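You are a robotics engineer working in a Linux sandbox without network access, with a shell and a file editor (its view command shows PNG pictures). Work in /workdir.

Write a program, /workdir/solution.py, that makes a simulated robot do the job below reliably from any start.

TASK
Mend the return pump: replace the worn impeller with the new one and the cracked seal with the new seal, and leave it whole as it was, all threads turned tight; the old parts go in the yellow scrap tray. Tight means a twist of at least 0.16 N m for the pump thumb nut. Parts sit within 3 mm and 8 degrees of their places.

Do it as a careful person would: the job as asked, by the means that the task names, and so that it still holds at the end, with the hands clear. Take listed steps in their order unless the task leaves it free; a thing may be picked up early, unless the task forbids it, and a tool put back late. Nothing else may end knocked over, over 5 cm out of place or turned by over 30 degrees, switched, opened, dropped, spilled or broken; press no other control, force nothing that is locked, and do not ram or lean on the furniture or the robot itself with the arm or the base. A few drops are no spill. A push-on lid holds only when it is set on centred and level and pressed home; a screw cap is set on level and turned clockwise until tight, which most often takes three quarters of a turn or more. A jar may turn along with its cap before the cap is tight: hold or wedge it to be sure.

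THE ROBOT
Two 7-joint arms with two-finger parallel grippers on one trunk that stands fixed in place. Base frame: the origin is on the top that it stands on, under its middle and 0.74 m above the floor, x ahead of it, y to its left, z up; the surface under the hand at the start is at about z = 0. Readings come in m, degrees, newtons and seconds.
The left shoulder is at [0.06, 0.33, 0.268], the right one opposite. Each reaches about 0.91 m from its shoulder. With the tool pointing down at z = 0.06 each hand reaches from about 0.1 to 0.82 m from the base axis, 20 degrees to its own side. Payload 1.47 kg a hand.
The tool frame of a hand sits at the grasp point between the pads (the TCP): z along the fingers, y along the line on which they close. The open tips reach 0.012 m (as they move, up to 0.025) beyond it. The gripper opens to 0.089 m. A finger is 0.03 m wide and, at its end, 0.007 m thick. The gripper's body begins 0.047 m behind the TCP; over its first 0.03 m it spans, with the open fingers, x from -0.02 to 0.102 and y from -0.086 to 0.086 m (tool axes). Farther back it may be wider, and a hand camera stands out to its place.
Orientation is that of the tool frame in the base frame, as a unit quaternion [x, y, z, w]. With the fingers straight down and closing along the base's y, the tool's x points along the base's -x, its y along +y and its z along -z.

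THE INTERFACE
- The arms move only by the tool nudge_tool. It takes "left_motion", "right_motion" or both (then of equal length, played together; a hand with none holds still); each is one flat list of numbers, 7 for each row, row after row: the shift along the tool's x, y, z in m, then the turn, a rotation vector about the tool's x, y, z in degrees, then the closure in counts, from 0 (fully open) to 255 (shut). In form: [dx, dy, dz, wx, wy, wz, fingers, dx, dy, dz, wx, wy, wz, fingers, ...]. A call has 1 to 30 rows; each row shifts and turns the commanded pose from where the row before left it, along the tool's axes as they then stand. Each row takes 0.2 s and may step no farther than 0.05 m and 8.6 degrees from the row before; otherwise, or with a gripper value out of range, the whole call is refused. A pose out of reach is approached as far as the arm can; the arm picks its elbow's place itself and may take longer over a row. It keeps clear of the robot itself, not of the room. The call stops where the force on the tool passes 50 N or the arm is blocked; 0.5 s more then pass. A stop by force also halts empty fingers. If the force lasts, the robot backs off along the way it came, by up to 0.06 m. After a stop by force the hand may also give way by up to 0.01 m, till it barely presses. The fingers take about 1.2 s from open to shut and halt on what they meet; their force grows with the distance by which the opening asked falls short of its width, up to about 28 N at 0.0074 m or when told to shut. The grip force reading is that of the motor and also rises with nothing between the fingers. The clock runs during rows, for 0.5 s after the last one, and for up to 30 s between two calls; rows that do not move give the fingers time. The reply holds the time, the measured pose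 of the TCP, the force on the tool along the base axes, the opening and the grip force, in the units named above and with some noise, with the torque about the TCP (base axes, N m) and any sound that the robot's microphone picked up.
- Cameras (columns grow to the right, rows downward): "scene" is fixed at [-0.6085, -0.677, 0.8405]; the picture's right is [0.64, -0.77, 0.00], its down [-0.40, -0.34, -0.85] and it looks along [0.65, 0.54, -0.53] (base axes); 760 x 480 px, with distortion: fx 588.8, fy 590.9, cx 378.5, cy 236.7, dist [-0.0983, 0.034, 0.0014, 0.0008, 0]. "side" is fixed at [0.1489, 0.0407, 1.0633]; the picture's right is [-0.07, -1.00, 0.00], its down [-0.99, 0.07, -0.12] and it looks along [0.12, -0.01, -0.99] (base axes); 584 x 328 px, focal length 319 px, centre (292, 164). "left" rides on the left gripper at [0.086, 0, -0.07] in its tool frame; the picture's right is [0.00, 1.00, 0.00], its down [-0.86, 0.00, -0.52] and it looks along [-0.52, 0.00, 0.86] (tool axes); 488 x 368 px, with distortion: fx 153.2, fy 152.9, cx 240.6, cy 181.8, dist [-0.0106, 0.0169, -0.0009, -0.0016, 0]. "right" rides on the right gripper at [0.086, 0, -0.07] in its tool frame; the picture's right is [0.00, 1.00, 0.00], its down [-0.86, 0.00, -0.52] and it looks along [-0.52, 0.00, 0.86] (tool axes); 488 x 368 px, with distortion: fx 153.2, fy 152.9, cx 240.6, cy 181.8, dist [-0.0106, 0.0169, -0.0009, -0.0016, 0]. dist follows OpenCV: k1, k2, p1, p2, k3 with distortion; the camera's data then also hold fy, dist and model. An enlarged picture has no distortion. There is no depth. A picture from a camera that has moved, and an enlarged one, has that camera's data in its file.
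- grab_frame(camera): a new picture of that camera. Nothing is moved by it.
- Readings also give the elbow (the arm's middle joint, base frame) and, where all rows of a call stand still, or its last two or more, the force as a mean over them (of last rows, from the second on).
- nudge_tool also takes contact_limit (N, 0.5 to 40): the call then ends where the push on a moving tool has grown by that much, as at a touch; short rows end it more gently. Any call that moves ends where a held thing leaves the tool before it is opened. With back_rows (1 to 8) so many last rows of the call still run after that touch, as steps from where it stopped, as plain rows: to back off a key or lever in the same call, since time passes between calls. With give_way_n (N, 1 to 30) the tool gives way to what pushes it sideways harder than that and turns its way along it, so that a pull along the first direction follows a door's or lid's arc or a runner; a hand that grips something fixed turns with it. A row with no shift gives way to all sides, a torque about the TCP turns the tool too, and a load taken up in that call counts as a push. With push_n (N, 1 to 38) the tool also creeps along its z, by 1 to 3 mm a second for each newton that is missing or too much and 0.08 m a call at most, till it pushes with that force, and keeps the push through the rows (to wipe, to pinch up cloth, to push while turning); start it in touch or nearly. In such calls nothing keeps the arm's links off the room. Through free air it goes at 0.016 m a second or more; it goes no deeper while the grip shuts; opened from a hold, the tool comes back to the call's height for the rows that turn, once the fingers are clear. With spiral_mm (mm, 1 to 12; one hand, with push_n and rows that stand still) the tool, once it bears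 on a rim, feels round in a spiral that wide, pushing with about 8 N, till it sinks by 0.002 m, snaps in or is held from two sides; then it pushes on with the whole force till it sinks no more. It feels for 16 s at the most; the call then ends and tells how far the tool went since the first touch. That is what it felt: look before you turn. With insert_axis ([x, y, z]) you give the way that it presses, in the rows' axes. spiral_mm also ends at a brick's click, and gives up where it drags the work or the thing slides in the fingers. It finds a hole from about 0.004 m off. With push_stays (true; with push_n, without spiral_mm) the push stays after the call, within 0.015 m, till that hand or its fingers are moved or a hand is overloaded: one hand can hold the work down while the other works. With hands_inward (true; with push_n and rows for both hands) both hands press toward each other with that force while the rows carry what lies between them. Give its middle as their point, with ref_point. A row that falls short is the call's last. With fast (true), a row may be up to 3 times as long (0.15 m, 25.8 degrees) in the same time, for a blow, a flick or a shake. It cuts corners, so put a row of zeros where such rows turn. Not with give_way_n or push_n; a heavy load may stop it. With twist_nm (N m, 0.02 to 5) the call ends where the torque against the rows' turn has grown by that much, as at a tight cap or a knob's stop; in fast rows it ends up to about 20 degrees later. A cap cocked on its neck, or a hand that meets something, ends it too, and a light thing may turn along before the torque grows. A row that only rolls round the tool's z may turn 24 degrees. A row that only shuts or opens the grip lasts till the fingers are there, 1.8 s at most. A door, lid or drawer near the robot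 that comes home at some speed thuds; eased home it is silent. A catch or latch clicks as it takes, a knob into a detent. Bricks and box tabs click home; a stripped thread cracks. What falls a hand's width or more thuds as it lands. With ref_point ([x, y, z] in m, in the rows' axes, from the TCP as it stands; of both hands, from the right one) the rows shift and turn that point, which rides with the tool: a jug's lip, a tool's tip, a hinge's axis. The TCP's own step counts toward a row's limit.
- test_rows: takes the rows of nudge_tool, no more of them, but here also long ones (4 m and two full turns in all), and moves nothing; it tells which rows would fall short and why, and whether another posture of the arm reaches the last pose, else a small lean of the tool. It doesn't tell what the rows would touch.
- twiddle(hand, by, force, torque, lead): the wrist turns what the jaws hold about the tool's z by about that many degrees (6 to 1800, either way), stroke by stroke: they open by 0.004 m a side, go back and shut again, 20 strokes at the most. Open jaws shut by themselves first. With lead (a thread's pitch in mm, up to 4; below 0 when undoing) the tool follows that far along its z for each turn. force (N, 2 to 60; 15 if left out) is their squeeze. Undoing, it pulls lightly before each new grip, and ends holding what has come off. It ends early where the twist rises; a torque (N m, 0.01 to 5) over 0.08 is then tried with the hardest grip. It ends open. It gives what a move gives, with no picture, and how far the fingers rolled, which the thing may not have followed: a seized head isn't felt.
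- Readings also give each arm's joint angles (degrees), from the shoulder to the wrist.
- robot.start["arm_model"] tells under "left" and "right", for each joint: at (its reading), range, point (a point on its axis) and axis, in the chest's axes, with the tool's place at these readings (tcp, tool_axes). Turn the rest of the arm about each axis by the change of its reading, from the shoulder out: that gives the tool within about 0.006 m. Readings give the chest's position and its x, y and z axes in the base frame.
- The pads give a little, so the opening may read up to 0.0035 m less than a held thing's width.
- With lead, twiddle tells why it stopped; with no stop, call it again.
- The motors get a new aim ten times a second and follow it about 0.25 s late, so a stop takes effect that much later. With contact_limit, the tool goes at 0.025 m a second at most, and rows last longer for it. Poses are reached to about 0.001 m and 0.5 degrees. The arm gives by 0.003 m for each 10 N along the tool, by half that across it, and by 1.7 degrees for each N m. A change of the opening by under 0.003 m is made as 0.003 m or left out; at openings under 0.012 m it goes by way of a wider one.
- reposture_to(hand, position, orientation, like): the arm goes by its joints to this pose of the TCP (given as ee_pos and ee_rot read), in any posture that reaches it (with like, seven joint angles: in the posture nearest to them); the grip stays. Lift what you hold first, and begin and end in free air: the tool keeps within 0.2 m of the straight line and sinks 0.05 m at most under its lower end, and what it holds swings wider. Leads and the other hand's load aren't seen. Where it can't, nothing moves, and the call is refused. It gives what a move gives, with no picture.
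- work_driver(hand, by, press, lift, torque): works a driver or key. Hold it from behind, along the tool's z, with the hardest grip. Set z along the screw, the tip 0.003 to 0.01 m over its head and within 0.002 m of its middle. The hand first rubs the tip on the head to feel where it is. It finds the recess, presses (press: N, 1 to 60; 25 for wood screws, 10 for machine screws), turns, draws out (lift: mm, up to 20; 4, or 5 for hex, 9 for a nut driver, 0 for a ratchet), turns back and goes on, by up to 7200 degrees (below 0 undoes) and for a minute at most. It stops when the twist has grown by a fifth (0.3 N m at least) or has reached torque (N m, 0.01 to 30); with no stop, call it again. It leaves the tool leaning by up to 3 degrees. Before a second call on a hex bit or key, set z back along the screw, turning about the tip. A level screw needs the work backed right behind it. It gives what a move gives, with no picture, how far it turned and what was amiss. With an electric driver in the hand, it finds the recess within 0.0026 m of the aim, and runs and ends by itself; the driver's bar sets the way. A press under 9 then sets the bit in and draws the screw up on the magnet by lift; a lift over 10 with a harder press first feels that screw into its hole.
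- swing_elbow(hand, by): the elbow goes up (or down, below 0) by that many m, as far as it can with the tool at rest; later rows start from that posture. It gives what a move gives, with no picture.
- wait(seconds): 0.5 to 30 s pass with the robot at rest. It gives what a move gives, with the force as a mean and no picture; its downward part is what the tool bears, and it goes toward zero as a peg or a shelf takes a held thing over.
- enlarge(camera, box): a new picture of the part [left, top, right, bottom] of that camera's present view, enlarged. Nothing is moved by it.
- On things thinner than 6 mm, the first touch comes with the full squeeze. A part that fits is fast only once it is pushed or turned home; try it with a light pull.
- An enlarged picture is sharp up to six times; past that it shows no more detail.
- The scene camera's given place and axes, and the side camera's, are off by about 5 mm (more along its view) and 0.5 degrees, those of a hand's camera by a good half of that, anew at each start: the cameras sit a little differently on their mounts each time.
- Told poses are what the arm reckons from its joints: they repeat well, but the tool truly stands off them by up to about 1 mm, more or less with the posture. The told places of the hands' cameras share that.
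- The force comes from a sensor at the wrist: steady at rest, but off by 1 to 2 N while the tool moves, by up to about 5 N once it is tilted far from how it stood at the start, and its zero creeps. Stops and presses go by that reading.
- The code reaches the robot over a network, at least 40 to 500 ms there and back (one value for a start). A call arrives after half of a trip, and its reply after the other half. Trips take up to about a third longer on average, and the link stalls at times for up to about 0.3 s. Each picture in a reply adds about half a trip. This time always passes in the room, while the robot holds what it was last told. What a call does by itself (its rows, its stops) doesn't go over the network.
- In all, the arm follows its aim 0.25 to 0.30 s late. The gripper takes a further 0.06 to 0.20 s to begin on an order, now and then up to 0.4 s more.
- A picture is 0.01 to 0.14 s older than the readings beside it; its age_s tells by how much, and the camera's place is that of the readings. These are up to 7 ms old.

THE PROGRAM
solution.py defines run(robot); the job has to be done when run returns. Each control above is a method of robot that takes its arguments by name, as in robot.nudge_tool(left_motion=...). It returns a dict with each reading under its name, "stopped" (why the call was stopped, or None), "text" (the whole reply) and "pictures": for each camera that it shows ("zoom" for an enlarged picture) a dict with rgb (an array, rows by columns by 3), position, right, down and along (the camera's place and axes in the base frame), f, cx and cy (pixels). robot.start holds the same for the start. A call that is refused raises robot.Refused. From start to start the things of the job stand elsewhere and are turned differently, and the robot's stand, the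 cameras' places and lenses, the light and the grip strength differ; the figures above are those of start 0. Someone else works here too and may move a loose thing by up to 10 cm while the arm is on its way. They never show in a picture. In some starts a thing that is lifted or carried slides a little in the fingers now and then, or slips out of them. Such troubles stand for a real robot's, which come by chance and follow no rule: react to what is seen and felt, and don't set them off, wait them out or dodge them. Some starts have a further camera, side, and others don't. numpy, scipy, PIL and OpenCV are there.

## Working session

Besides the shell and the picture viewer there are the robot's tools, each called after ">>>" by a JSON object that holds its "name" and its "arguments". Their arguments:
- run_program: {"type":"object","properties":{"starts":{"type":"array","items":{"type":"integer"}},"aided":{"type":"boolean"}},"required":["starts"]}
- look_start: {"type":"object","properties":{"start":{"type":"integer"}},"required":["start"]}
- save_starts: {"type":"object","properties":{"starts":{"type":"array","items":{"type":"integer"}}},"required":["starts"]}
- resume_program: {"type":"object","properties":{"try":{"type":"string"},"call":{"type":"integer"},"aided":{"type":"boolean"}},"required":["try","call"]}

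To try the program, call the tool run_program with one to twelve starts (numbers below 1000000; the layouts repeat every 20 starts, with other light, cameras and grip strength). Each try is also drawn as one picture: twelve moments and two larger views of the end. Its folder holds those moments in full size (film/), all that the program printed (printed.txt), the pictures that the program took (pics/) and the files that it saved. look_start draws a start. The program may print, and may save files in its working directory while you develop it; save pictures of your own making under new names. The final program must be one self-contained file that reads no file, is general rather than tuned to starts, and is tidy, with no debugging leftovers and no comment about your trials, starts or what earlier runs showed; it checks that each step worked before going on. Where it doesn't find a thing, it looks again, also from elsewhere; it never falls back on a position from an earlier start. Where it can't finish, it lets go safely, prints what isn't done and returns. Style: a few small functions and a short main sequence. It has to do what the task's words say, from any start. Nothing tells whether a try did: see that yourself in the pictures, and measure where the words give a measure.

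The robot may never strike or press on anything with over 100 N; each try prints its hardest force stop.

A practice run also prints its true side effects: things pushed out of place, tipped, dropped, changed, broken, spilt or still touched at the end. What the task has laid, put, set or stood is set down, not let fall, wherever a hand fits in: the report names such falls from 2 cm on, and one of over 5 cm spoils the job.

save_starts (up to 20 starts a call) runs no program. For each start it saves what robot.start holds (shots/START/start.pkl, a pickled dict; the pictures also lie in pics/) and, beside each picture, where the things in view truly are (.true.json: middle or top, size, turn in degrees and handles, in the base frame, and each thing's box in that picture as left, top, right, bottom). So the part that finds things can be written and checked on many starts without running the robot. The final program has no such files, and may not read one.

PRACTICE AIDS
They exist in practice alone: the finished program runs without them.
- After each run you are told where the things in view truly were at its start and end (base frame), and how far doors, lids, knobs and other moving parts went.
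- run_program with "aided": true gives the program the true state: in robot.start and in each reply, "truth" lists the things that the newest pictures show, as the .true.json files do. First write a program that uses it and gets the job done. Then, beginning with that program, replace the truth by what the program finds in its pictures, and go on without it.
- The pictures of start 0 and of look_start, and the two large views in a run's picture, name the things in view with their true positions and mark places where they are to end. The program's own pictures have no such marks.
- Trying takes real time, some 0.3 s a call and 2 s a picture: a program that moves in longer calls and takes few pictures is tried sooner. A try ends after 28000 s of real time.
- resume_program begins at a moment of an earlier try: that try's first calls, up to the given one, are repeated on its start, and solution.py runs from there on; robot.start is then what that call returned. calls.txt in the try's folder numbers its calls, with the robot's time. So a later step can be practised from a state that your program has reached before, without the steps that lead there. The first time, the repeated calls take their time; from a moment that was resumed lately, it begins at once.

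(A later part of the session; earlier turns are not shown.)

```bash
cd /workdir; cat src/f_steps.py src/z_dev.py src/t_drop.py src/t_torque.py
```

```text
# ---------------------------------------------------------------- handling

def holds(arm, hold):
    return arm.gap() > 0.002 and abs(arm.gap() - hold.width) < 0.0065


def check_hold(arm, part, hold):
    if not holds(arm, hold):
        part.lost = True
        raise Trouble(f"the {part.name} is not in the fingers")


def reach_down(arm, part, pose):
    """Bring the open fingers down round a part; at a flat ring, down to what it lies on."""
    part.tried.append(pose)
    arm.settle(raised(pose, 0.018))
    extra = 0.003 * (part.shape is SEAL)
    if arm.touch(raised(pose, -extra), 4) > 0.003 + extra:
        part.lost = not part.seated
        raise Trouble(f"something is in the way of the fingers at the {part.name}")


def reach_for(arm, part, hold, pose):
    arm.fingers(hold.opening)
    arm.travel(arm.over(pose))
    arm.go(raised(pose, 0.045), 0.03)
    if arm.touch(raised(pose, 0.02), 4, 0.005) > 0.003:
        part.lost = not part.seated
        raise Trouble(f"something is in the way over the {part.name}")
    reach_down(arm, part, pose)


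def grip(arm, part, hold, gap=0):
    arm.fingers(gap)
    check_hold(arm, part, hold)


def lift(arm, part, hold):
    part.lost = True
    arm.go(raised(arm.aim, 0.012), 0.004)
    check_hold(arm, part, hold)
    arm.load, part.pose, part.seated, part.tried = (part, hold), None, False, []
    arm.go(raised(arm.aim, 0.035), 0.012)
    arm.rise()
    check_hold(arm, part, hold)


def pick_up(arm, part, hold, pose):
    reach_for(arm, part, hold, pose)
    grip(arm, part, hold)
    lift(arm, part, hold)


def carry(arm, pose, height):
    """Bring the hand with its load to this height over a pose."""
    arm.travel(arm.over(pose), 0.025)
    arm.go(raised(pose, height), 0.02)
    check_hold(arm, *arm.load)


def release(arm, target):
    """Open the fingers on a part that should now have this pose."""
    (part, hold), arm.load = arm.load, None
    part.pose, part.lost = target, True
    arm.fingers(hold.opening)


def withdraw(arm):
    arm.go(raised(arm.aim, 0.02), 0.01)
    arm.rise()


def set_down(arm, target):
    """Lower the load until it rests in this pose, and let go."""
    pose = placed(target, arm.load[1])
    carry(arm, pose, 0.025)
    left = arm.touch(raised(pose, -0.016)) - 0.016
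    note("set down", round(left, 4))  #D
    if not -0.014 < left < 0.015:
        raise Trouble(f"there is no bare place for the {arm.load[0].name}")
    release(arm, target)
    withdraw(arm)


def seat_poses(bench, part):
    """The poses that a part may have in the pump; for a seal, those that leave the fingers clear of the studs."""
    origin, axes = bench.seat(part)
    if part.shape is SEAL:
        return [(origin, axes @ turn("z", side + spin)) for side in (90, -90) for spin in (0, 15, -15, 30, -30)]
    return part.alike((origin, axes))


def pull_seal(arm, seal, hold, seat):
    """The spigot leaves the fingers little of the ring's wall: lay it beside its seat and take it deeper."""
    reach_for(arm, seal, hold, placed(seat, hold))
    grip(arm, seal, hold, 0.007)
    seal.lost, aside = True, placed((seat[0] + 0.012 * seat[1][:, 0], seat[1]), hold)
    arm.go(raised(arm.aim, 0.007), 0.004)
    arm.go(raised(aside, 0.008), 0.006)
    arm.touch(aside)
    arm.fingers(hold.opening)
    arm.touch(raised(aside, -0.005))
    grip(arm, seal, hold)
    lift(arm, seal, hold)


def move(bench, part, targets):
    """Take a part from its seat or from wherever it lies, and set it down; targets gives the poses for a hold."""
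    ways, sources = (part.holds, seat_poses(bench, part)) if part.seated else (list(part.any_holds()), [part.pose])
    arm, hold, source, target = bench.plan(part, ways, sources, targets)
    if not part.seated:
        pick_up(arm, part, hold, placed(source, hold))
    elif part.shape is SEAL:
        pull_seal(arm, part, hold, (bench.seat(part)[0], source[1]))
    else:
        pick_up(arm, part, hold, placed((bench.seat(part)[0] + 0.0015 * UP, source[1]), hold))
    set_down(arm, target)
    return arm


def stand_up(bench, part):
    """See to it that a loose part stands upright at a known place where it is easy to take."""
    for _ in range(6):
        if part.lost:
            locate(bench, part)
        if part.stands() and part.bottom() < 0.03 and not bench.in_tray(part) and len(part.tried) < 2:
            return
        spots = bench.free_spots(part)
        move(bench, part, lambda hold: bench.parking(part, part.rightings(hold), spots))
    raise Trouble(f"the {part.name} does not stand up")


def take_loose(bench, part, targets):
    """Pick a part up from the table so that it can go on to one of the targets; returns arm, hold and target."""
    for _ in range(4):
        stand_up(bench, part)
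        arm, hold, source, target = bench.plan(part, part.holds, part.alike(part.pose), lambda _: targets)
        spin = part.pose[1].T @ source[1]
        arm.fingers(hold.opening)
        arm.travel(arm.over(placed(source, hold)))
        if sight(bench, arm, part) < 0.015:
            arm.go(raised(placed((part.pose[0], part.pose[1] @ spin), hold), 0.05))
            if sight(bench, arm, part) < 0.01:
                reach_down(arm, part, placed((part.pose[0], part.pose[1] @ spin), hold))
                grip(arm, part, hold)
                lift(arm, part, hold)
                return arm, hold, target
    raise Trouble(f"the {part.name} does not stay in one place")


def feel_home(arm, pose, force, slack):
    """Lower the load into its seat, feeling round for that if it bears on the rim."""
    left = arm.touch(raised(pose, -0.004)) - 0.004
    note("home", arm.load[0].name, round(left, 4))  #D
    if left > slack:
        arm.follow([arm.aim] * 3, push_n=force, spiral_mm=5, insert_axis=(arm.aim[1].T @ -UP).tolist())
        left = arm.touch(raised((at(arm.aim[0], pose[0][2]), pose[1]), -0.004)) - 0.004
        note("home after spiral", round(left, 4))  #D
    check_hold(arm, *arm.load)
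    if left > slack:
        raise Trouble(f"the {arm.load[0].name} does not go home")


def get_rid_of_load(bench, arm):
    """Put a held part by on the table, or failing that on whatever is under it."""
    part, hold = arm.load
    try:
        check_hold(arm, part, hold)
        arm.rise()
        spots = bench.parking(part, [np.eye(3), arm.aim[1] @ hold.axes.T], bench.free_spots(part))
        for _, spot in bench.ranked(arm, part, hold, spots, True):
            if arm.can_reach([arm.over(placed(spot, hold)), placed(spot, hold)]):
                return set_down(arm, spot)
    except Trouble as trouble:
        print("Trouble:", trouble)
    if holds(arm, hold):
        arm.touch((at(arm.aim[0], TIP_REACH), arm.aim[1]), 4, 0.005)
    return release(arm, part.shape.lying(at(arm.aim[0], 0), np.eye(3)))


def back_off(bench):
    """After a mishap: set down what is still held, open the fingers and come up clear of the work."""
    for arm in bench.arms:
        if arm.load:
            get_rid_of_load(bench, arm)
        if not arm.resting:
            arm.fingers(arm.gap() + 0.007 * (arm.gap_asked < 0.008))
            arm.rise()


# ---------------------------------------------------------------- threads

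def roll(arm, degrees, **limits):
    """Turn the hand about its fingers; returns why it stopped, or None."""
    p, axes = arm.aim
    return arm.follow([(p, axes @ turn("z", a)) for a in np.linspace(0, degrees, 11)[1:]], **limits)


def next_stroke(arm, hold, pose, turned):
    """Let go of a nut and turn back to the pose, following the nut along its thread."""
    arm.fingers(hold.opening)
    back = np.sign(turned) * ((np.sign(turned) * (yaw_of(arm.aim[1]) - yaw_of(pose[1])) - 45) % 360 - 315)
    roll(arm, back)
    arm.settle(raised(pose, -THREAD * np.clip(turned / THREAD_TURN, -1, 1)))


def run_nut_up(arm, nut, hold, pose):
    """Undo a nut stroke by stroke, until it follows a light pull."""
    for turned in -STROKE * np.arange(1, 16):
        grip(arm, nut, hold)
        roll(arm, -STROKE)
        if turned < -THREAD_TURN and arm.touch(raised(arm.aim, 0.008), 6) > -0.002:
            return
        next_stroke(arm, hold, pose, turned)
    raise Trouble("a thumb nut does not come off")


def run_nut_down(arm, nut, hold, pose):
    """Run a nut most of the way down in quick strokes, then on to its seat with a feel for the twist."""
    quick = True
    for turned in STROKE * np.arange(1, 18):
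        grip(arm, nut, hold)
        if quick:
            quick = not roll(arm, STROKE, twist_nm=TIGHT / 2) and turned + 2 * STROKE < THREAD_TURN
        elif "torque asked" in arm.twiddle(STROKE, torque=TIGHT) and turned > THREAD_TURN:
            return arm.fingers(hold.opening)
        next_stroke(arm, hold, pose, turned)
    raise Trouble("a thumb nut does not come tight")


# ---------------------------------------------------------------- taking apart

def remove_nut(bench, nut):
    if nut.lost:
        locate(bench, nut)
    if nut.seated:
        arm, hold, _, spot = bench.plan(nut, nut.holds, nut.alike(bench.seat(nut)), lambda _: bench.parking(nut))
        pose = arm.upright(bench.seat(nut)[0] + hold.tcp, STROKE / 2)
        reach_for(arm, nut, hold, pose)
        run_nut_up(arm, nut, hold, pose)
        lift(arm, nut, hold)
        set_down(arm, spot)
        sight(bench, arm, nut)
    stand_up(bench, nut)


def remove_cover(bench, cover):
    if cover.lost:
        locate(bench, cover)
    if cover.seated:
        sight(bench, move(bench, cover, lambda _: bench.parking(cover)), cover)
    stand_up(bench, cover)


def tray_poses(bench, part):
    """Poses for an old part at its end of the tray."""
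    spot = at(bench.tray, TRAY_FLOOR) + bench.tray_along * (-0.038 if part.shape is SEAL else 0.035)
    leans = [np.eye(3)] + [rotmat(np.radians(lean) * toward(way)) for lean in (12, 24) for way in range(0, 360, 90)]
    return part.shape.laid([spot], [lean @ part.pose[1] for lean in leans])


def scrap(bench, part):
    for _ in range(4):
        if seen_in_tray(bench, part):
            part.lost = False
        if part.lost:
            locate(bench, part)
        if bench.in_tray(part):
            return
        move(bench, part, lambda _: tray_poses(bench, part))
    raise Trouble(f"the {part.name} does not stay in the tray")


# ---------------------------------------------------------------- putting together

def check_seated(bench, arm, part, slack):
    part.pose = bench.seat(part)
    if sight(bench, arm, part, [0.008]) > slack:
        part.lost = True
        raise Trouble(f"the {part.name} is not down in its place")
    part.seated = True


def fit_seal(bench, seal):
    arm, hold, target = take_loose(bench, seal, seat_poses(bench, seal))
    seat = bench.seat(seal)[0]
    pose = placed((seat, target[1] @ turn("y", -3)), hold)
    carry(arm, pose, 0.02)
    arm.settle(raised(pose, 0.009))
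    arm.touch(raised(pose, -0.004))
    note("seal touch", round(arm.pose()[0][2] - pose[0][2], 4))  #D
    release(arm, bench.seat(seal))
    arm.go(raised(arm.aim, 0.025), 0.01)
    arm.fingers(2 * SEAL_RADIUS - 0.007)
    press = seat + (0.0025 + TIP_REACH) * UP, pointing_down(yaw_of(pose[1]))
    arm.settle(raised(press, 0.012))
    left = arm.touch(raised(press, -0.008), 10, 0.002) - 0.008
    note("seal press", round(left, 4))  #D
    arm.go(raised(press, 0.06))
    if left > 0.0007:
        raise Trouble("the new seal does not go home")
    check_seated(bench, arm, seal, 0.004)


def fit_impeller(bench, impeller):
    arm, hold, target = take_loose(bench, impeller, seat_poses(bench, impeller))
    pose = placed((bench.seat(impeller)[0], target[1]), hold)
    carry(arm, pose, 0.055)
    arm.settle(raised(pose, 0.045))
    feel_home(arm, pose, 10, 0.008)
    release(arm, bench.seat(impeller))
    withdraw(arm)
    check_seated(bench, arm, impeller, 0.0025)


def fit_cover(bench, cover):
    arm, hold, _ = take_loose(bench, cover, [bench.seat(cover)])
    pose = placed(bench.seat(cover), hold)
    carry(arm, pose, 0.05)
    axes = arm.pose()[1] @ hold.axes.T
    expected = arm.pose()[0] - axes @ hold.tcp
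    ears = see_ears(arm.look(expected, 0.07), expected, 0.012)
    if ears is not None:
        twist = wrap(heading(ears[1] - ears[0]) - heading(axes[:, 0]), 180)
        pose = pose[0] - at(ears.mean(axis=0) - expected, 0), turn("z", -twist) @ pose[1]
        note("held cover", ((ears.mean(axis=0) - expected) * 1000).round(1), "twist", round(twist, 1))  #D
    arm.settle(raised(pose, 0.042))
    feel_home(arm, pose, 10, 0.008)
    release(arm, bench.seat(cover))
    cover.seated, cover.lost = True, False
    withdraw(arm)


def fit_nut(bench, nut):
    remove_nut(bench, nut)
    arm, hold, _ = take_loose(bench, nut, seat_poses(bench, nut))
    pose = arm.upright(bench.seat(nut)[0] + hold.tcp + THREAD * UP, -STROKE / 2)
    carry(arm, pose, 0.02)
    arm.settle(raised(pose, 0.01))
    feel_home(arm, pose, 8, 0.0025)
    arm.load, nut.pose, nut.seated, nut.lost = None, bench.seat(nut), True, False
    run_nut_down(arm, nut, hold, pose)
    withdraw(arm)
    check_seated(bench, arm, nut, 0.0013)


def nip_up(bench, nut):
    """Give a seated nut its full twist. That eases the other nut, so they take turns."""
    arm, hold, _, _ = bench.plan(nut, nut.holds, seat_poses(bench, nut), lambda _: seat_poses(bench, nut))
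    pose = arm.upright(bench.seat(nut)[0] + hold.tcp)
    reach_for(arm, nut, hold, pose)
    grip(arm, nut, hold)
    tight = any("torque asked" in arm.twiddle(30, torque=torque) for torque in (FIRM, FIRM, FIRM, TIGHT))
    arm.fingers(hold.opening)
    withdraw(arm)
    if not tight:
        raise Trouble("a thumb nut does not come tight")


# ---------------------------------------------------------------- the job

def steps(bench):
    first, second = bench.nuts
    return [("find the pump and the spares", lambda bench, _: get_ready(bench), None),
            ("undo the first nut", remove_nut, first),
            ("undo the second nut", remove_nut, second),
            ("take the cover off", remove_cover, bench.cover),
            ("scrap the worn impeller", scrap, bench.old_impeller),
            ("scrap the cracked seal", scrap, bench.old_seal),
            ("fit the new seal", fit_seal, bench.new_seal),
            ("fit the new impeller", fit_impeller, bench.new_impeller),
            ("fit the cover", fit_cover, bench.cover),
            ("screw the first nut on", fit_nut, first),
            ("screw the second nut on", fit_nut, second),
            *[("tighten the first nut", nip_up, first), ("tighten the second nut", nip_up, second)] * 2]


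def attempt(robot, action, *args):
    """Whether the action went through."""
    try:
        action(*args)
    except (Trouble, robot.Refused) as trouble:
        print("Trouble:", trouble)
        note("TROUBLE", trouble)  #D
        return False
    return True


def run(robot):
    bench = Bench(robot)
    todo, tries = steps(bench), 0
    todo = checkpoint(robot, bench, todo)  #D
    while todo and tries < MOST_TRIES:
        if attempt(robot, todo[0][1], bench, todo[0][2]):
            todo, tries = todo[1:], 0
        else:
            tries += 1
            attempt(robot, back_off, bench)
        checkpoint(robot, bench, todo)  #D
    attempt(robot, bench.rest)
    print("Not done: " + ", ".join(step[0] for step in todo) if todo else "The pump is mended.")


# ---- development wrapper
import time as _time, traceback as _tb
np.set_printoptions(suppress=True, linewidth=200)
_log = open("log.txt", "w") if __name__ != "offline" else None
def note(*a): print("#", *a, file=_log, flush=True)
class _Spy:
    def __init__(s, robot):
        s.r, s.start, s.Refused, s.n, s.T = robot, robot.start, robot.Refused, 0, {}
        s.last = {}; s.truth(robot.start)
    def truth(s, o):
        for t in o.get("truth") or []:
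            if t["name"] in ("pump leaflet",): continue
            s.last[t["name"]] = t
            c = t.get("centre", t.get("top")); key = (tuple(c), t.get("tilt"))
            old = s.T.setdefault(t["name"], [])
            if key not in old:
                old.append(key); del old[:-3 if "nut" in t["name"] else -1]
                print("   T", t["name"], c, t.get("yaw"), t.get("tilt"), file=_log)
    def __getattr__(s, name):
        f = getattr(s.r, name)
        def call(**k):
            s.n += 1
            args = {a: (len(v) // 7 if "motion" in a else np.round(v, 3).tolist() if isinstance(v, list) else v) for a, v in k.items() if a not in ("orientation", "like", "box")}
            try: o = f(**k)
            except s.Refused as e:
                print(s.n, name, args, "REFUSED", str(e)[:200], file=_log, flush=True); raise
            h = k.get("hand") or k.get("camera") or ("left" if "left_motion" in k else "right")
            extra = [l for l in o["text"].split("\n") if not l.startswith(("left", "right", "chest", "clock"))]
            if name == "test_rows":
                print(s.n, "test", h, o["text"][:160].replace("\n", " ") if "fall short" in o["text"] else "ok", file=_log, flush=True)
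            elif name in ("enlarge", "grab_frame"): print(s.n, "pic", h, file=_log, flush=True)
            else:
                for a in ("left_motion", "right_motion", "hand", "position"): args.pop(a, None)
                print(s.n, name[:3], h[0], "t", o["clock"], o[h + "_ee_pos"], "F", o[h + "_force"], "gap", o[h + "_finger_gap"], o[h + "_grasp_force"], "q", [round(q) for q in o[h + "_joint angles"]], args or "", [e[:150] for e in extra] or "", file=_log, flush=True)
            s.truth(o)
            return o
        return call
import pickle as _pk, zlib as _zl, base64 as _b64
_RESUME = globals().get("_RESUME")
def _copy(o, d):
    for k, v in d.items(): setattr(o, k, v)
def checkpoint(robot, bench, todo):
    global _RESUME
    if _RESUME:
        d = _pk.loads(_zl.decompress(_b64.b64decode(_RESUME))); _RESUME = None
        todo = todo[[t[0] for t in todo].index(d["name"]):]
        for o, e in zip(bench.arms + bench.parts, d["objects"]): _copy(o, e)
        _copy(bench, d["bench"]); _copy(bench.room, d["room"]); views = []
        for png, e in d["views"]:
            v = View(dict(e, rgb=cv2.imdecode(png, 1)), bench.arms[e["arm"]].mount); views.append(v)
        bench.survey = Survey(views, d["stations"]); robot.n = d["n"]
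    if not todo: return todo
    note("STEP", todo[0][0], "after call", robot.n)
    if bench.survey is not None:
        plain = lambda o, *no: {k: v for k, v in vars(o).items() if k not in no}
        d = dict(name=todo[0][0], n=robot.n, objects=[plain(a, "robot", "reply", "load", "room") for a in bench.arms] + [{k: v for k, v in vars(p).items() if k in ("pose", "seated", "lost", "tried")} for p in bench.parts],
                 bench={k: v for k, v in vars(bench).items() if k not in ("arms", "parts", "nuts", "survey", "robot", "room") and not isinstance(v, (Part, Arm))}, stations=bench.survey.stations, room=dict(zone=bench.room.zone, heights=bench.room.heights.astype(np.float16)),
                 views=[(cv2.imencode(".jpg", v.rgb.astype(np.uint8), [1, 95])[1], dict(f=v.f, cx=v.centre[0], cy=v.centre[1], position=v.place, right=v.axes[:, 0], down=v.axes[:, 1], along=v.axes[:, 2], arm=int(v.mount is bench.arms[1].mount))) for v in bench.survey.views])
        open("state_%d.txt" % robot.n, "w").write(_b64.b64encode(_zl.compress(_pk.dumps(d))).decode())
    return todo
_run = run
def run(robot):
    t = _time.time()
    try: _run(_Spy(robot))
    except Exception:
        note("EXC", _tb.format_exc())
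        print(_tb.format_exc().strip().split("\n")[-1])
    note("wall", round(_time.time() - t))


_rng = None
_ODDS = {"cover": 0.45, "thumb nut": 0.12, "worn impeller": 0.25, "cracked seal": 0.25, "new seal": 0.2, "new impeller": 0.3}
_dropped = {}
def carry(arm, pose, height, _carry=carry):
    global _rng
    if _rng is None: _rng = np.random.default_rng(int(abs(arm.robot.start["pictures"]["scene"]["position"][0]) * 1e5) + 1) if "scene" in arm.robot.start.get("pictures", {}) else np.random.default_rng(1)
    part, hold = arm.load
    if _rng.random() < _ODDS[part.name] and part not in _dropped:
        _dropped[part] = 1
        poses = arm.path([arm.over(pose)], 0.025)[0]
        k = int(_rng.integers(0, len(poses)))
        if k: arm.follow(poses[:k])
        rest = poses[k:k + 4]
        if part.name == "cover" and _rng.random() < 0.7:
            arm.go((arm.aim[0] + 0.03 * UP, arm.aim[1] @ turn("y", 45))); rest = [arm.aim]
        note("FORCED DROP", part.name, arm.aim[0].round(3))
        arm.gap_asked = hold.width + 0.02
        arm.follow(rest); arm.follow([arm.aim] * 3); arm.fingers(0)
        raise Trouble("dropped")
    return _carry(arm, pose, height)


def steps(bench, _steps=steps):
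    def measure(bench, nut):
        arm, hold, _, spot = bench.plan(nut, nut.holds, nut.alike(bench.seat(nut)), lambda _: bench.parking(nut))
        pose = arm.upright(bench.seat(nut)[0] + hold.tcp, 0)
        reach_for(arm, nut, hold, pose)
        yaw = lambda: [t["yaw"] for t in arm.reply.get("truth", []) if "nut" in t["name"] and apart(t["centre"], pose[0]) < 0.01]
        out = yaw()
        for by, tq in ((-60, 1.0), (90, 0.1), (30, 0.16), (30, 0.16), (30, 0.22), (30, 0.3)):
            grip(arm, nut, hold)
            arm.twiddle(by, torque=tq); out += yaw()
            arm.fingers(hold.opening); arm.settle(pose)
        note("MEASURE left at, then undone, 0.1, 0.16, 0.16, 0.22, 0.3:", [int(wrap(out[0] - y)) for y in out[1:]])
        withdraw(arm)
    return _steps(bench) + [("measure", measure, bench.nuts[0]), ("measure", measure, bench.nuts[1])]
```

```bash
cd /workdir; ls runs | tail -14; cat lg; d=$(ls -d runs/037*102*); grep -n "TROUBLE\|FORCED\|plan" $d/log.txt | cut -c1-260 | head -50
```

```text
036_start7
036_start9
037_start100
037_start101
037_start102
037_start103
037_start104
037_start105
037_start106
037_start108
037_start109
037_start113
037_start116
037_start117
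#!/usr/bin/env python3
"""lg run from-pattern [lines]: notes, with the true places at each fit"""
import sys,re
on=False; last={}; out=[]
for n,l in enumerate(open(f'/workdir/runs/{sys.argv[1]}/log.txt'),1):
    l=l.rstrip()
    m=re.match(r'   T (.*?) (\[.*)',l)
    if m:
        k=m[1].replace('pump ',''); last[k]=(last.get(k,[])+[m[2].replace(', ',' ')])[-(2 if 'nut' in k else 1):]; continue
    if not l.startswith('#'): continue
    on=on or bool(re.search(sys.argv[2],l))
    if not on or re.match('# (tray|star|STEP)',l): continue
    l=l[2:].replace('; the commanded pose is now the measured one','').replace('the force on the tool changed by as much as was asked; the commanded pose now lies on the row\'s line, as far along as the tool got','CONTACT').replace('did not get through: ','').replace(', ',' ')
    l=re.sub(r' +',' ',l).replace('0.','.')
    m=re.match(r'fit (.*?) guess',l)
    if m: l+=' TRUE '+' '.join(last.get(m[1],[])).replace('0.','.')
    out.append(f'{n}: {l}')
print('\n'.join(out[:int(sys.argv[3]) if len(sys.argv)>3 else 30]))
71:# plan thumb nut right 2.48 tests 2 [([0.11, 0.018, 0.14], -8, 0, 0, 1.72), ([0.25, 0.024, 0.031], 17, 0, 0, 0.05)]
165:# plan thumb nut left 2.39 tests 2 [([0.11, -0.078, 0.14], 7, 0, 0, 1.72), ([0.186, -0.176, 0.031], -1, 0, 0, 0.05)]
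257:# plan cover left 5.24 tests 2 [([0.11, -0.03, 0.142], -82, 0, 0, 4.17), ([0.263, -0.109, 0.059], 40, 0, 0, 0.0)]
300:# plan worn impeller right 3.15 tests 2 [([0.11, -0.03, 0.108], -39, 0, 0, 1.04), ([0.212, 0.303, 0.069], -15, 12, 12, 0.01)]
312:# FORCED DROP worn impeller [0.198 0.256 0.2  ]
318:# TROUBLE dropped
398:# plan cracked seal right 5.04 tests 2 [([0.13, -0.018, 0.104], -47, 7, 0, 1.55), ([0.232, 0.257, 0.035], -83, 14, 12, 1.51)]
439:# plan new seal left 3.79 tests 2 [([0.223, -0.343, 0.044], -29, 7, 0, 0.0), ([0.134, -0.03, 0.104], 16, 7, 0, 1.55)]
491:# plan new impeller left 1.83 tests 2 [([0.122, -0.128, 0.064], 8, 0, 0, 0.28), ([0.11, -0.03, 0.109], -22, 0, 0, 1.05)]
512:# TROUBLE the left arm did not get through: stopped in row 4 (left hand): the held thing left the tool; the commanded pose is now the measured one
535:# plan new impeller left 3.41 tests 2 [([0.172, -0.165, 0.036], -39, 15, 76, 0.31), ([0.152, -0.197, 0.059], 57, 61, 0, 0.08)]
587:# plan new impeller left 2.49 tests 2 [([0.144, -0.209, 0.064], -66, 0, 0, 0.42), ([0.11, -0.03, 0.109], -22, 0, 0, 1.05)]
610:# FORCED DROP new impeller [ 0.127 -0.119  0.2  ]
615:# TROUBLE dropped
658:# plan new impeller left 23.28 tests 2 [([0.142, -0.224, 0.031], -62, 30, 178, 0.5), ([0.149, -0.202, 0.033], 62, 60, 91, 1.18)]
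679:# TROUBLE the left arm did not get through: it fell short
713:# plan new impeller right 22.31 tests 2 [([0.298, 0.066, 0.03], -35, 30, 180, 0.49), ([0.301, 0.065, 0.033], 103, 60, 90, 0.12)]
761:# plan new impeller right 4.98 tests 2 [([0.322, 0.06, 0.038], -117, 15, 73, 0.08), ([0.302, 0.071, 0.059], -45, 45, 13, 0.08)]
809:# plan new impeller right 7.68 tests 2 [([0.316, 0.027, 0.041], -80, 32, 73, 2.47), ([0.299, 0.079, 0.056], -44, 45, 11, 0.18)]
858:# plan new impeller right 7.43 tests 2 [([0.314, 0.015, 0.041], -64, 32, 73, 2.53), ([0.304, 0.074, 0.066], -45, 45, 10, 0.0)]
905:# plan new impeller right 6.53 tests 2 [([0.327, 0.03, 0.041], -95, 32, 73, 1.49), ([0.299, 0.079, 0.056], -44, 45, 10, 0.19)]
953:# plan new impeller right 8.02 tests 2 [([0.308, 0.025, 0.041], -60, 32, 76, 2.2), ([0.3, 0.079, 0.057], -44, 45, 14, 0.15)]
983:# TROUBLE the new impeller does not stand up
1070:# plan new impeller left 2.21 tests 2 [([0.305, 0.068, 0.064], 60, 0, 0, 0.0), ([0.11, -0.03, 0.109], -22, 0, 0, 1.04)]
1090:# TROUBLE the left arm did not get through: stopped in row 3 (left hand): the held thing left the tool; the commanded pose is now the measured one
1155:# plan new impeller left 2.17 tests 2 [([0.305, 0.07, 0.063], 50, 0, 0, 0.0), ([0.11, -0.03, 0.109], -22, 0, 0, 1.05)]
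1204:# plan cover left 1.47 tests 2 [([0.262, -0.11, 0.059], 40, 0, 0, 0.0), ([0.11, -0.03, 0.142], -82, 0, 0, 0.4)]
1243:# plan thumb nut right 2.47 tests 2 [([0.25, 0.024, 0.031], 17, 0, 0, 0.05), ([0.11, 0.018, 0.14], -8, 0, 0, 1.73)]
1348:# plan thumb nut left 2.39 tests 2 [([0.187, -0.175, 0.031], -1, 0, 0, 0.05), ([0.11, -0.078, 0.14], 7, 0, 0, 1.72)]
1370:# FORCED DROP thumb nut [ 0.151 -0.13   0.2  ]
1377:# TROUBLE dropped
1475:# TROUBLE neither arm has a way to move the thumb nut
1523:# TROUBLE neither arm has a way to move the thumb nut
1571:# TROUBLE neither arm has a way to move the thumb nut
1617:# plan thumb nut left 24.44 tests 38 [([0.104, -0.241, 0.026], 3, 60, 51, 7.18), ([0.162, -0.186, 0.028], 65, 60, 51, 1.64)]
1621:# TROUBLE the left arm did not get through: stopped in row 5 (left hand): the arm was blocked (hand on something outside); the commanded pose is now the measured one
1627:# TROUBLE the left arm did not get through: it fell short
1636:# plan thumb nut right 15.94 tests 3 [([0.112, -0.258, 0.038], -28, 37, 51, 3.38), ([0.154, -0.196, 0.04], 14, 30, 47, 0.0)]
1640:# TROUBLE the right arm did not get through: it fell short
1644:# TROUBLE the right arm did not get through: it fell short
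1647:# TROUBLE the right arm did not get through: it fell short
1650:# TROUBLE the right arm did not get through: it fell short
1653:# TROUBLE the right arm did not get through: it fell short
```

```bash
cd /workdir; cat src/off.py src/o_fit.py src/o_arr.py src/o_park.py picat.py /tmp/p.py; nproc
```

```text
import json,glob,sys,os
sys.path.insert(0,'/workdir')
from mont import mont
def note(*a): pass
for n in os.environ.get('PARTS','a_base b_arm c_see c_shape').split(): exec(open('/workdir/src/%s.py'%n).read())
def pic(f,mount=None):
    d=json.load(open(f[:-4]+'.json')); d['rgb']=cv2.imread(f)[...,::-1]
    v=View(d,np.zeros(6) if mount is None else mount); v.name=f; return v
def pics(run,mount=None): return [pic(f,mount) for f in sorted(glob.glob(run+'/pics/*zoom.png'))]
def truth(s):
    T={}
    for f in glob.glob(f'/workdir/shots/{s%20}/pics/*.true.json'):
        for t in json.load(open(f))['things']:
            T.setdefault(t['name'],set()).add(tuple(t.get('centre',t.get('top'))))
    return {k:np.array(sorted(v)) for k,v in T.items()}
def closeups(run):
    L=[l for l in open(run+'/log.txt') if l.startswith('# CLOSE')]
    F=sorted(glob.glob(run+'/pics/*zoom.png'))[-len(L):]; M=json.load(open(run+'/mounts.json')); out={}
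    for f,l in zip(F,L):
        out.setdefault((l.split('[')[0][8:-1],tuple(json.loads(l[l.index('['):l.index(']')+1]))),[]).append(pic(f,np.array(M[l.split()[-1]])))
    return out
def shape_of(name): return NUT if 'nut' in name else COVER if 'cover' in name else SEAL if 'seal' in name else IMPELLER
def overlay(v,shape,pose,scale=.5):
    im=cv2.imread(v.name); k=np.argmax(shape.EYES@((v.camera()[0]-pose[0])@pose[1]))
    for u in v.pixels(pose[0]+shape.contours[k][shape.visible[k]]@pose[1].T): cv2.circle(im,(int(u[0]),int(u[1])),2,(0,255,0),-1)
    return cv2.resize(im,None,fx=scale,fy=scale,interpolation=cv2.INTER_AREA)
exec(open('src/off.py').read())
import time
from multiprocessing import Pool
def job(a):
    run,key=a; V=closeups(run)[key]; name,p=key; p=np.array(p)
    T=min(json.load(open(run+'/things.json')),key=lambda t:np.linalg.norm(p-t['centre']))
    S=shape_of(name); t=time.time(); g=p+np.random.default_rng(int(p[0]*1e4)).uniform(-1,1,3)*[.01,.01,.006]
    pose,sc=S.fit(V,g)
    tilt=np.degrees(np.arccos(pose[1][2,2])); err=(pose[0]+pose[1]@S.middle-p)*1000
    bad=np.linalg.norm(err)>4 or min(abs(tilt-T['tilt']),abs(180-tilt-T['tilt'])+999*(S is not SEAL))>10
    print(run[-7:],name[:16].ljust(16),len(V),'score %.2f'%sc,'err',err.round(1),'tilt',round(tilt),T['tilt'],'%.0fs'%(time.time()-t),'BAD' if bad else '',flush=True)
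    return overlay(V[len(V)//2],S,pose),bad
J=[(r,k) for r in sorted(glob.glob(sys.argv[1])) for k in closeups(r) if len(sys.argv)<3 or sys.argv[2] in k[0]]
R=Pool(2).map(job,J,1)
cv2.imwrite('v/a.png',mont([r[0] for r in R if r[1] or len(R)<25][:24],6))
exec(open('/workdir/src/off.py').read())
from picat import pic_at
import re
def second(run,after):
    L=open(f'/workdir/runs/{run}/log.txt').read().split('\n'); i=after
    while not (' rep r' in L[i] and '[0.42' in L[i].replace('0.419','0.42')): i+=1
    n=len(pic_at(run,i)); return pic_at(run,10**6)[n:n+4]
if __name__=='__main__':
  ims=[]
  for a in sys.argv[1:]:
    run,after,r=a.split(':'); A=Survey([pic(f) for f in pic_at(run,10**6)[:4]],None); B=Survey([pic(f) for f in second(run,int(after))],None)
    print(np.round(B.arrivals(A,float(r),[(p,q+.012) for p,q,_ in ROBOT_POSTS]),2).tolist())
    for u,v in zip(A.views,B.views): ims+=[cv2.resize(x,(340,256),interpolation=cv2.INTER_AREA) for x in (cv2.imread(u.name),cv2.imread(v.name),(v.new_edges(u)*255).astype(np.uint8))]
  cv2.imwrite('/workdir/v/c.png',mont(ims,3))
import os; os.environ['PARTS']='a_base b_arm c_see c_shape d_bench'
exec(open('/workdir/src/off.py').read())
import pickle
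class R: pass
def bench_of(run):
    s=int(run.split('start')[1]); r=R(); r.start=pickle.load(open(f'/workdir/shots/{s%20}/start.pkl','rb')); b=Bench(r)
    b.survey=Survey(pics(run)[:4],None)
    th={t['name']:t for f in glob.glob(f'/workdir/shots/{s%20}/pics/*.true.json') for t in json.load(open(f))['things']}
    c=lambda n:np.array(th[n].get('centre',th[n].get('top')))
    T=truth(s); b.studs=np.array([at(p,NUT_TOP) for p in T['pump thumb nut']]); found=[c('new seal'),c('new impeller'),c('svc scrap')]
    b.room.heights=b.survey.heights(list(zip([b.pump(0)]+found,(0.12,0.15,0.06,0.13))))
    for p in found: b.room.take_in(p,0.02)
    b.room.take_in(b.pump(0),0.17)
    b.new_seal.pose,b.new_impeller.pose=(found[0],np.eye(3)),(at(found[1],0.052),np.eye(3)); b.tray=found[2]; b.tray_along=toward(th['svc scrap']['yaw'])
    for part in (*b.nuts,b.cover,b.old_impeller,b.old_seal): part.pose,part.seated=b.seat(part),True
    b.use=lambda arm,p=None:arm
    for a in b.arms: a.can_reach=lambda *x:True
    return b
if __name__=='__main__':
  ims=[];lab=[]
  for run in sys.argv[1:]:
    b=bench_of(run); S=b.survey
    im=np.zeros(S.clutter.shape+(3,),np.uint8); im[...,2]=S.clutter*110; im[...,1]=b.room.heights/0.27*155; out=[]
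    for part in (*b.nuts,b.cover):
        arm,hold,src,tgt=b.plan(part,part.holds,part.alike(b.seat(part)),lambda _:b.parking(part))
        part.pose,part.seated=tgt,False; out.append((arm.side[0],round(apart(tgt[0],b.pump(0)),2),round(b.crowding(placed(tgt,hold),hold,b.obstacles(part)),1),round(arm.strain(placed(tgt,hold)),1)))
        for q in tgt[0]+part.shape.rim@tgt[1].T:
            u=((q-MAP[0,0])/MAP_STEP).astype(int); im[u[0],u[1]]=255
    print(run[5:],out); ims.append(im[::-1,::-1][50:]); lab.append(run.split('start')[1])
  cv2.imwrite('/workdir/v/h.png',mont(ims,5,lab))
import sys,re,glob
def pic_at(run,line):
    L=open(f'/workdir/runs/{run}/log.txt').read().split('\n')[:line]
    return sorted(glob.glob(f'/workdir/runs/{run}/pics/*zoom.png'),key=lambda f:int(f.split('/')[-1].split('_')[0]))[:sum(bool(re.match(r'\d+ pic',l)) for l in L)]
if __name__=='__main__':
    for a in sys.argv[1:]:
        r,l,n=a.split(':'); print(*pic_at(r,int(l))[-int(n):])
import re
def sub(f,a,b):
    s=open(f).read(); assert s.count(a)==1,(f,a,s.count(a)); open(f,'w').write(s.replace(a,b))
2
```

```bash
cd /workdir; d=runs/037_start102; sed -n 1617,1656p $d/log.txt | cut -c1-330; echo; sed -n '761,812p' $d/log.txt | grep -v " pic \| test " | cut -c1-200
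```

```text
# plan thumb nut left 24.44 tests 38 [([0.104, -0.241, 0.026], 3, 60, 51, 7.18), ([0.162, -0.186, 0.028], 65, 60, 51, 1.64)]
1269 nud l t 1798.5 [0.1108, -0.0292, 0.3401] F [0.3, -0.1, 0.7] gap 0.0363 0.0 q [79, -22, 2, 121, 1, 82, -1]  
1270 nud l t 1801.1 [0.1045, -0.239, 0.2012] F [1.7, -0.7, 2.2] gap 0.0363 0.1 q [117, 14, -38, 144, -19, -36, 19]  
1271 nud l t 1802.7 [0.1051, -0.2372, 0.1055] F [1.7, -0.7, 2.1] gap 0.0363 0.1 q [113, 35, -34, 141, -15, -53, 24]  ['the left wrist leant on something, up to 49 N', 'stops so far: 1', 'stopped in row 5 (left hand): the arm was blocked (hand on something outside); the commanded pose is now the measured one']
# TROUBLE the left arm did not get through: stopped in row 5 (left hand): the arm was blocked (hand on something outside); the commanded pose is now the measured one
1272 nud l t 1803.5 [0.1051, -0.2372, 0.1054] F [1.9, -0.9, 2.1] gap 0.0363 0.1 q [113, 35, -34, 141, -15, -53, 24]  ['the left wrist leant on something, up to 14 N', 'stops so far: 1']
1273 nud l t 1804.9 [0.105, -0.2371, 0.1549] F [1.7, -0.7, 2.2] gap 0.0363 0.0 q [114, 24, -35, 143, -17, -45, 21]  ['the left wrist leant on something, up to 14 N', 'stops so far: 1']
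1274 nud l t 1806.1 [0.1049, -0.2371, 0.1991] F [2.1, -0.4, 2.5] gap 0.0363 0.1 q [116, 14, -36, 144, -18, -37, 18]  ['stops so far: 1']
# STEP screw the second nut on after call 1274
1275 nud l t 1810.4 [0.1048, -0.237, 0.226] F [1.9, -0.8, 2.2] gap 0.0363 0.1 q [117, 9, -37, 144, -17, -32, 16]  ['stops so far: 1']
# TROUBLE the left arm did not get through: it fell short
1276 nud l t 1811.2 [0.1047, -0.2369, 0.2258] F [1.8, -1.0, 2.2] gap 0.0363 0.1 q [117, 9, -37, 144, -17, -32, 16]  ['stops so far: 1']
# STEP screw the second nut on after call 1276
1277 rep l t 1816.8 [0.1101, -0.0294, 0.3401] F [0.2, -0.4, 0.8] gap 0.0363 0.1 q [80, -22, 2, 120, 1, 82, -1]  ['stops so far: 1']
1278 test left left hand would fall short: row 4, 5, 6 (row 4: the arm would meet the other arm; short by 0.006 m and 4.0 degrees; no clear posture reaches the last pose from 
1279 rep l t 1819.1 [0.4954, 0.1276, 0.8497] F [2.9, 1.6, -0.1] gap 0.0363 0.1 q [31, -2, -5, 47, -1, 66, 0]  ['stops so far: 1']
1280 rep r t 1821.5 [0.1186, 0.0251, 0.34] F [0.3, -0.7, 0.3] gap 0.0888 0.1 q [78, -23, 2, 121, 1, 82, -1]  ['stops so far: 1']
1281 test right ok
1282 test right ok
# plan thumb nut right 15.94 tests 3 [([0.112, -0.258, 0.038], -28, 37, 51, 3.38), ([0.154, -0.196, 0.04], 14, 30, 47, 0.0)]
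1283 nud r t 1823.2 [0.119, 0.0253, 0.3403] F [0.1, -0.8, 0.2] gap 0.0366 0.0 q [78, -23, 2, 121, 1, 82, -1]  ['stops so far: 1']
1284 nud r t 1825.5 [0.1127, -0.2473, 0.2055] F [0.0, -0.8, -0.1] gap 0.0366 0.0 q [68, -47, -19, 158, -2, 102, -19]  ['stops so far: 1']
1285 nud r t 1827.2 [0.1127, -0.2544, 0.1148] F [-0.4, -0.8, -0.4] gap 0.0366 0.1 q [58, -36, -14, 169, -2, 83, -28]  ['stops so far: 1']
# TROUBLE the right arm did not get through: it fell short
1286 nud r t 1828.1 [0.113, -0.2547, 0.1153] F [-0.3, -0.7, -0.5] gap 0.0366 0.0 q [58, -36, -14, 169, -2, 83, -28]  ['stops so far: 1']
1287 nud r t 1829.5 [0.1124, -0.2554, 0.1656] F [0.6, -0.5, 0.0] gap 0.0366 0.0 q [58, -43, -12, 164, -1, 95, -27]  ['stops so far: 1']
1288 nud r t 1830.3 [0.1124, -0.2551, 0.1685] F [-0.3, -0.6, -0.5] gap 0.0366 0.1 q [58, -44, -12, 163, -1, 96, -27]  ['stops so far: 1']
# TROUBLE the right arm did not get through: it fell short
# STEP screw the second nut on after call 1288
1289 nud r t 1833.4 [0.1124, -0.2551, 0.1684] F [-0.3, -0.8, -0.6] gap 0.0366 0.0 q [58, -44, -12, 163, -1, 96, -27]  ['stops so far: 1']
# TROUBLE the right arm did not get through: it fell short
1290 nud r t 1834.2 [0.1124, -0.2551, 0.1684] F [-0.3, -0.7, -0.6] gap 0.0366 0.1 q [58, -44, -12, 163, -1, 96, -27]  ['stops so far: 1']
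1291 nud r t 1835.0 [0.1125, -0.255, 0.1694] F [-0.3, -0.7, -0.8] gap 0.0366 0.0 q [58, -44, -12, 163, -1, 96, -27]  ['stops so far: 1']
# TROUBLE the right arm did not get through: it fell short
# STEP screw the second nut on after call 1291
1292 nud r t 1835.8 [0.1125, -0.255, 0.1694] F [-0.2, -0.6, -0.7] gap 0.0366 0.0 q [58, -44, -12, 163, -1, 96, -27]  ['stops so far: 1']
# TROUBLE the right arm did not get through: it fell short
# wall 1994

# plan new impeller right 4.98 tests 2 [([0.322, 0.06, 0.038], -117, 15, 73, 0.08), ([0.302, 0.071, 0.059], -45, 45, 13, 0.08)]
583 nud r t 887.1 [0.1187, 0.0253, 0.3398] F [-0.3, -0.3, 0.0] gap 0.0488 0.2 q [78, -23, 2, 121, 1, 82, -1]  
584 nud r t 890.3 [0.3224, 0.06, 0.1994] F [-0.5, -0.5, -0.3] gap 0.0488 0.0 q [76, 7, -27, 114, 18, 68, -125]  
585 nud r t 891.7 [0.3218, 0.0606, 0.0822] F [0.1, -0.8, 0.5] gap 0.0488 0.1 q [77, 19, -27, 120, 28, 53, -134]  
586 nud r t 893.3 [0.3219, 0.0604, 0.0572] F [-0.3, -0.3, 0.3] gap 0.0488 0.0 q [75, 22, -26, 121, 30, 50, -137] {'contact_limit': 4} 
587 nud r t 894.1 [0.3228, 0.0599, 0.0551] F [-0.3, -0.5, 0.1] gap 0.0488 0.1 q [75, 22, -26, 121, 31, 50, -137]  
588 nud r t 894.9 [0.3214, 0.0601, 0.0552] F [-0.2, -0.2, 0.2] gap 0.0488 0.1 q [76, 22, -26, 121, 30, 50, -136]  
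589 nud r t 895.7 [0.3215, 0.0601, 0.0552] F [-0.2, -0.4, 0.2] gap 0.0488 0.0 q [76, 22, -26, 121, 30, 50, -136]  
590 nud r t 897.5 [0.3222, 0.0602, 0.0373] F [-0.3, -0.4, 0.3] gap 0.0488 0.1 q [74, 24, -24, 121, 32, 48, -139] {'contact_limit': 4} 
591 nud r t 899.0 [0.3224, 0.0603, 0.0375] F [-0.5, -0.5, 0.6] gap 0.0374 27.8 q [74, 24, -24, 121, 32, 48, -139]  
   T new impeller [0.3, 0.066, 0.015] 72.0 77
592 nud r t 900.4 [0.322, 0.0598, 0.0493] F [-0.5, -0.7, -0.4] gap 0.0374 28.4 q [74, 23, -24, 121, 31, 49, -138]  
   T new impeller [0.3, 0.066, 0.027] 72.0 76
593 nud r t 901.6 [0.3224, 0.0599, 0.0846] F [-0.4, -0.4, -0.4] gap 0.0374 27.8 q [77, 19, -28, 120, 28, 54, -135]  
   T new impeller [0.3, 0.066, 0.062] 72.0 76
594 nud r t 903.0 [0.322, 0.06, 0.1352] F [-0.5, -0.5, -0.4] gap 0.0374 28.0 q [78, 13, -29, 118, 23, 60, -130]  
   T new impeller [0.3, 0.066, 0.113] 72.0 76
595 nud r t 904.4 [0.3214, 0.0596, 0.2001] F [-0.2, -0.5, -0.4] gap 0.0374 27.6 q [77, 7, -28, 113, 18, 68, -125]  
   T new impeller [0.3, 0.065, 0.178] 72.0 76
596 nud r t 907.8 [0.3011, 0.072, 0.1998] F [-0.1, -0.6, -0.5] gap 0.0374 27.9 q [95, 27, -25, 94, -22, 92, -45]  
   T new impeller [0.306, 0.066, 0.169] 18.0 17
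597 nud r t 909.6 [0.3013, 0.0712, 0.0845] F [-0.5, -0.2, -0.2] gap 0.0374 28.1 q [93, 36, -23, 100, -20, 78, -40]  
   T new impeller [0.306, 0.065, 0.054] 18.0 16
598 nud r t 912.3 [0.3017, 0.0708, 0.0579] F [-0.8, -0.7, 0.9] gap 0.0374 27.4 q [92, 39, -22, 100, -19, 76, -39] {'contact_limit': 3} ["stopped in row 11 (right hand): the force on the tool changed b
   T new impeller [0.306, 0.064, 0.027] 18.0 16
# set down -0.0009
599 nud r t 913.5 [0.3017, 0.0708, 0.0579] F [-0.8, -0.7, 0.4] gap 0.0492 0.1 q [92, 39, -22, 100, -19, 76, -39]  
   T new impeller [0.315, 0.048, 0.016] 26.0 76
600 nud r t 914.7 [0.302, 0.0711, 0.0787] F [-0.6, -0.7, 0.0] gap 0.0492 0.1 q [92, 37, -22, 99, -20, 78, -40]  
601 nud r t 916.1 [0.3016, 0.0708, 0.1276] F [-0.7, -0.4, 0.2] gap 0.0492 0.0 q [93, 32, -23, 98, -21, 84, -42]  
602 nud r t 917.5 [0.3013, 0.0711, 0.2001] F [-0.7, -0.4, 0.2] gap 0.0492 0.0 q [93, 27, -22, 94, -23, 92, -45]  
603 nud r t 919.1 [0.3015, 0.0704, 0.2993] F [-0.7, -0.6, -0.2] gap 0.0492 0.1 q [95, 23, -25, 83, -25, 105, -51]  
604 rep r t 920.9 [0.3063, 0.0637, 0.3398] F [-0.5, -0.5, 0.1] gap 0.0492 0.0 q [64, -3, -6, 102, 0, 81, 0]  
605 nud r t 922.3 [0.3063, 0.0638, 0.3398] F [-0.4, -0.5, 0.1] gap 0.0888 0.0 q [64, -3, -6, 102, 0, 81, 0]  
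607 nud r t 926.0 [0.3065, 0.0638, 0.2003] F [0.0, -0.4, 0.0] gap 0.0888 0.1 q [63, 1, -5, 121, 0, 58, -120]  
610 nud r t 929.8 [0.3067, 0.0641, 0.2007] F [0.2, -0.5, 0.3] gap 0.0888 0.0 q [60, 1, -2, 121, 0, 59, 0]  
613 nud r t 933.7 [0.3062, 0.0642, 0.2006] F [-0.3, -0.5, 0.3] gap 0.0888 0.2 q [58, 1, 0, 121, 0, 58, 120]  
# fit new impeller guess [0.306 0.064 0.028] 3 score 0.61 [0.315 0.047 0.015] 73
615 nud r t 946.1 [0.3063, 0.0633, 0.3005] F [-0.2, -0.6, 0.2] gap 0.0888 0.1 q [57, -3, 1, 108, 0, 75, 120]  
616 rep r t 949.3 [0.1185, 0.0254, 0.3395] F [-0.2, -0.3, 0.1] gap 0.0888 0.1 q [78, -23, 2, 121, 1, 82, -1]  
# plan new impeller right 7.68 tests 2 [([0.316, 0.027, 0.041], -80, 32, 73, 2.47), ([0.299, 0.079, 0.056], -44, 45, 11, 0.18)]
619 nud r t 950.8 [0.1186, 0.0254, 0.3395] F [-0.3, 0.0, 0.3] gap 0.0488 0.0 q [78, -23, 2, 121, 1, 82, -1]  
620 nud r t 953.5 [0.3169, 0.0266, 0.2005] F [-0.8, -0.8, 1.2] gap 0.0488 0.0 q [84, -23, -34, 154, -12, 14, -73]  
621 nud r t 955.0 [0.3157, 0.0264, 0.0862] F [-0.6, -0.7, 1.0] gap 0.0488 0.0 q [153, -12, -101, 159, 7, -12, -91]  
```

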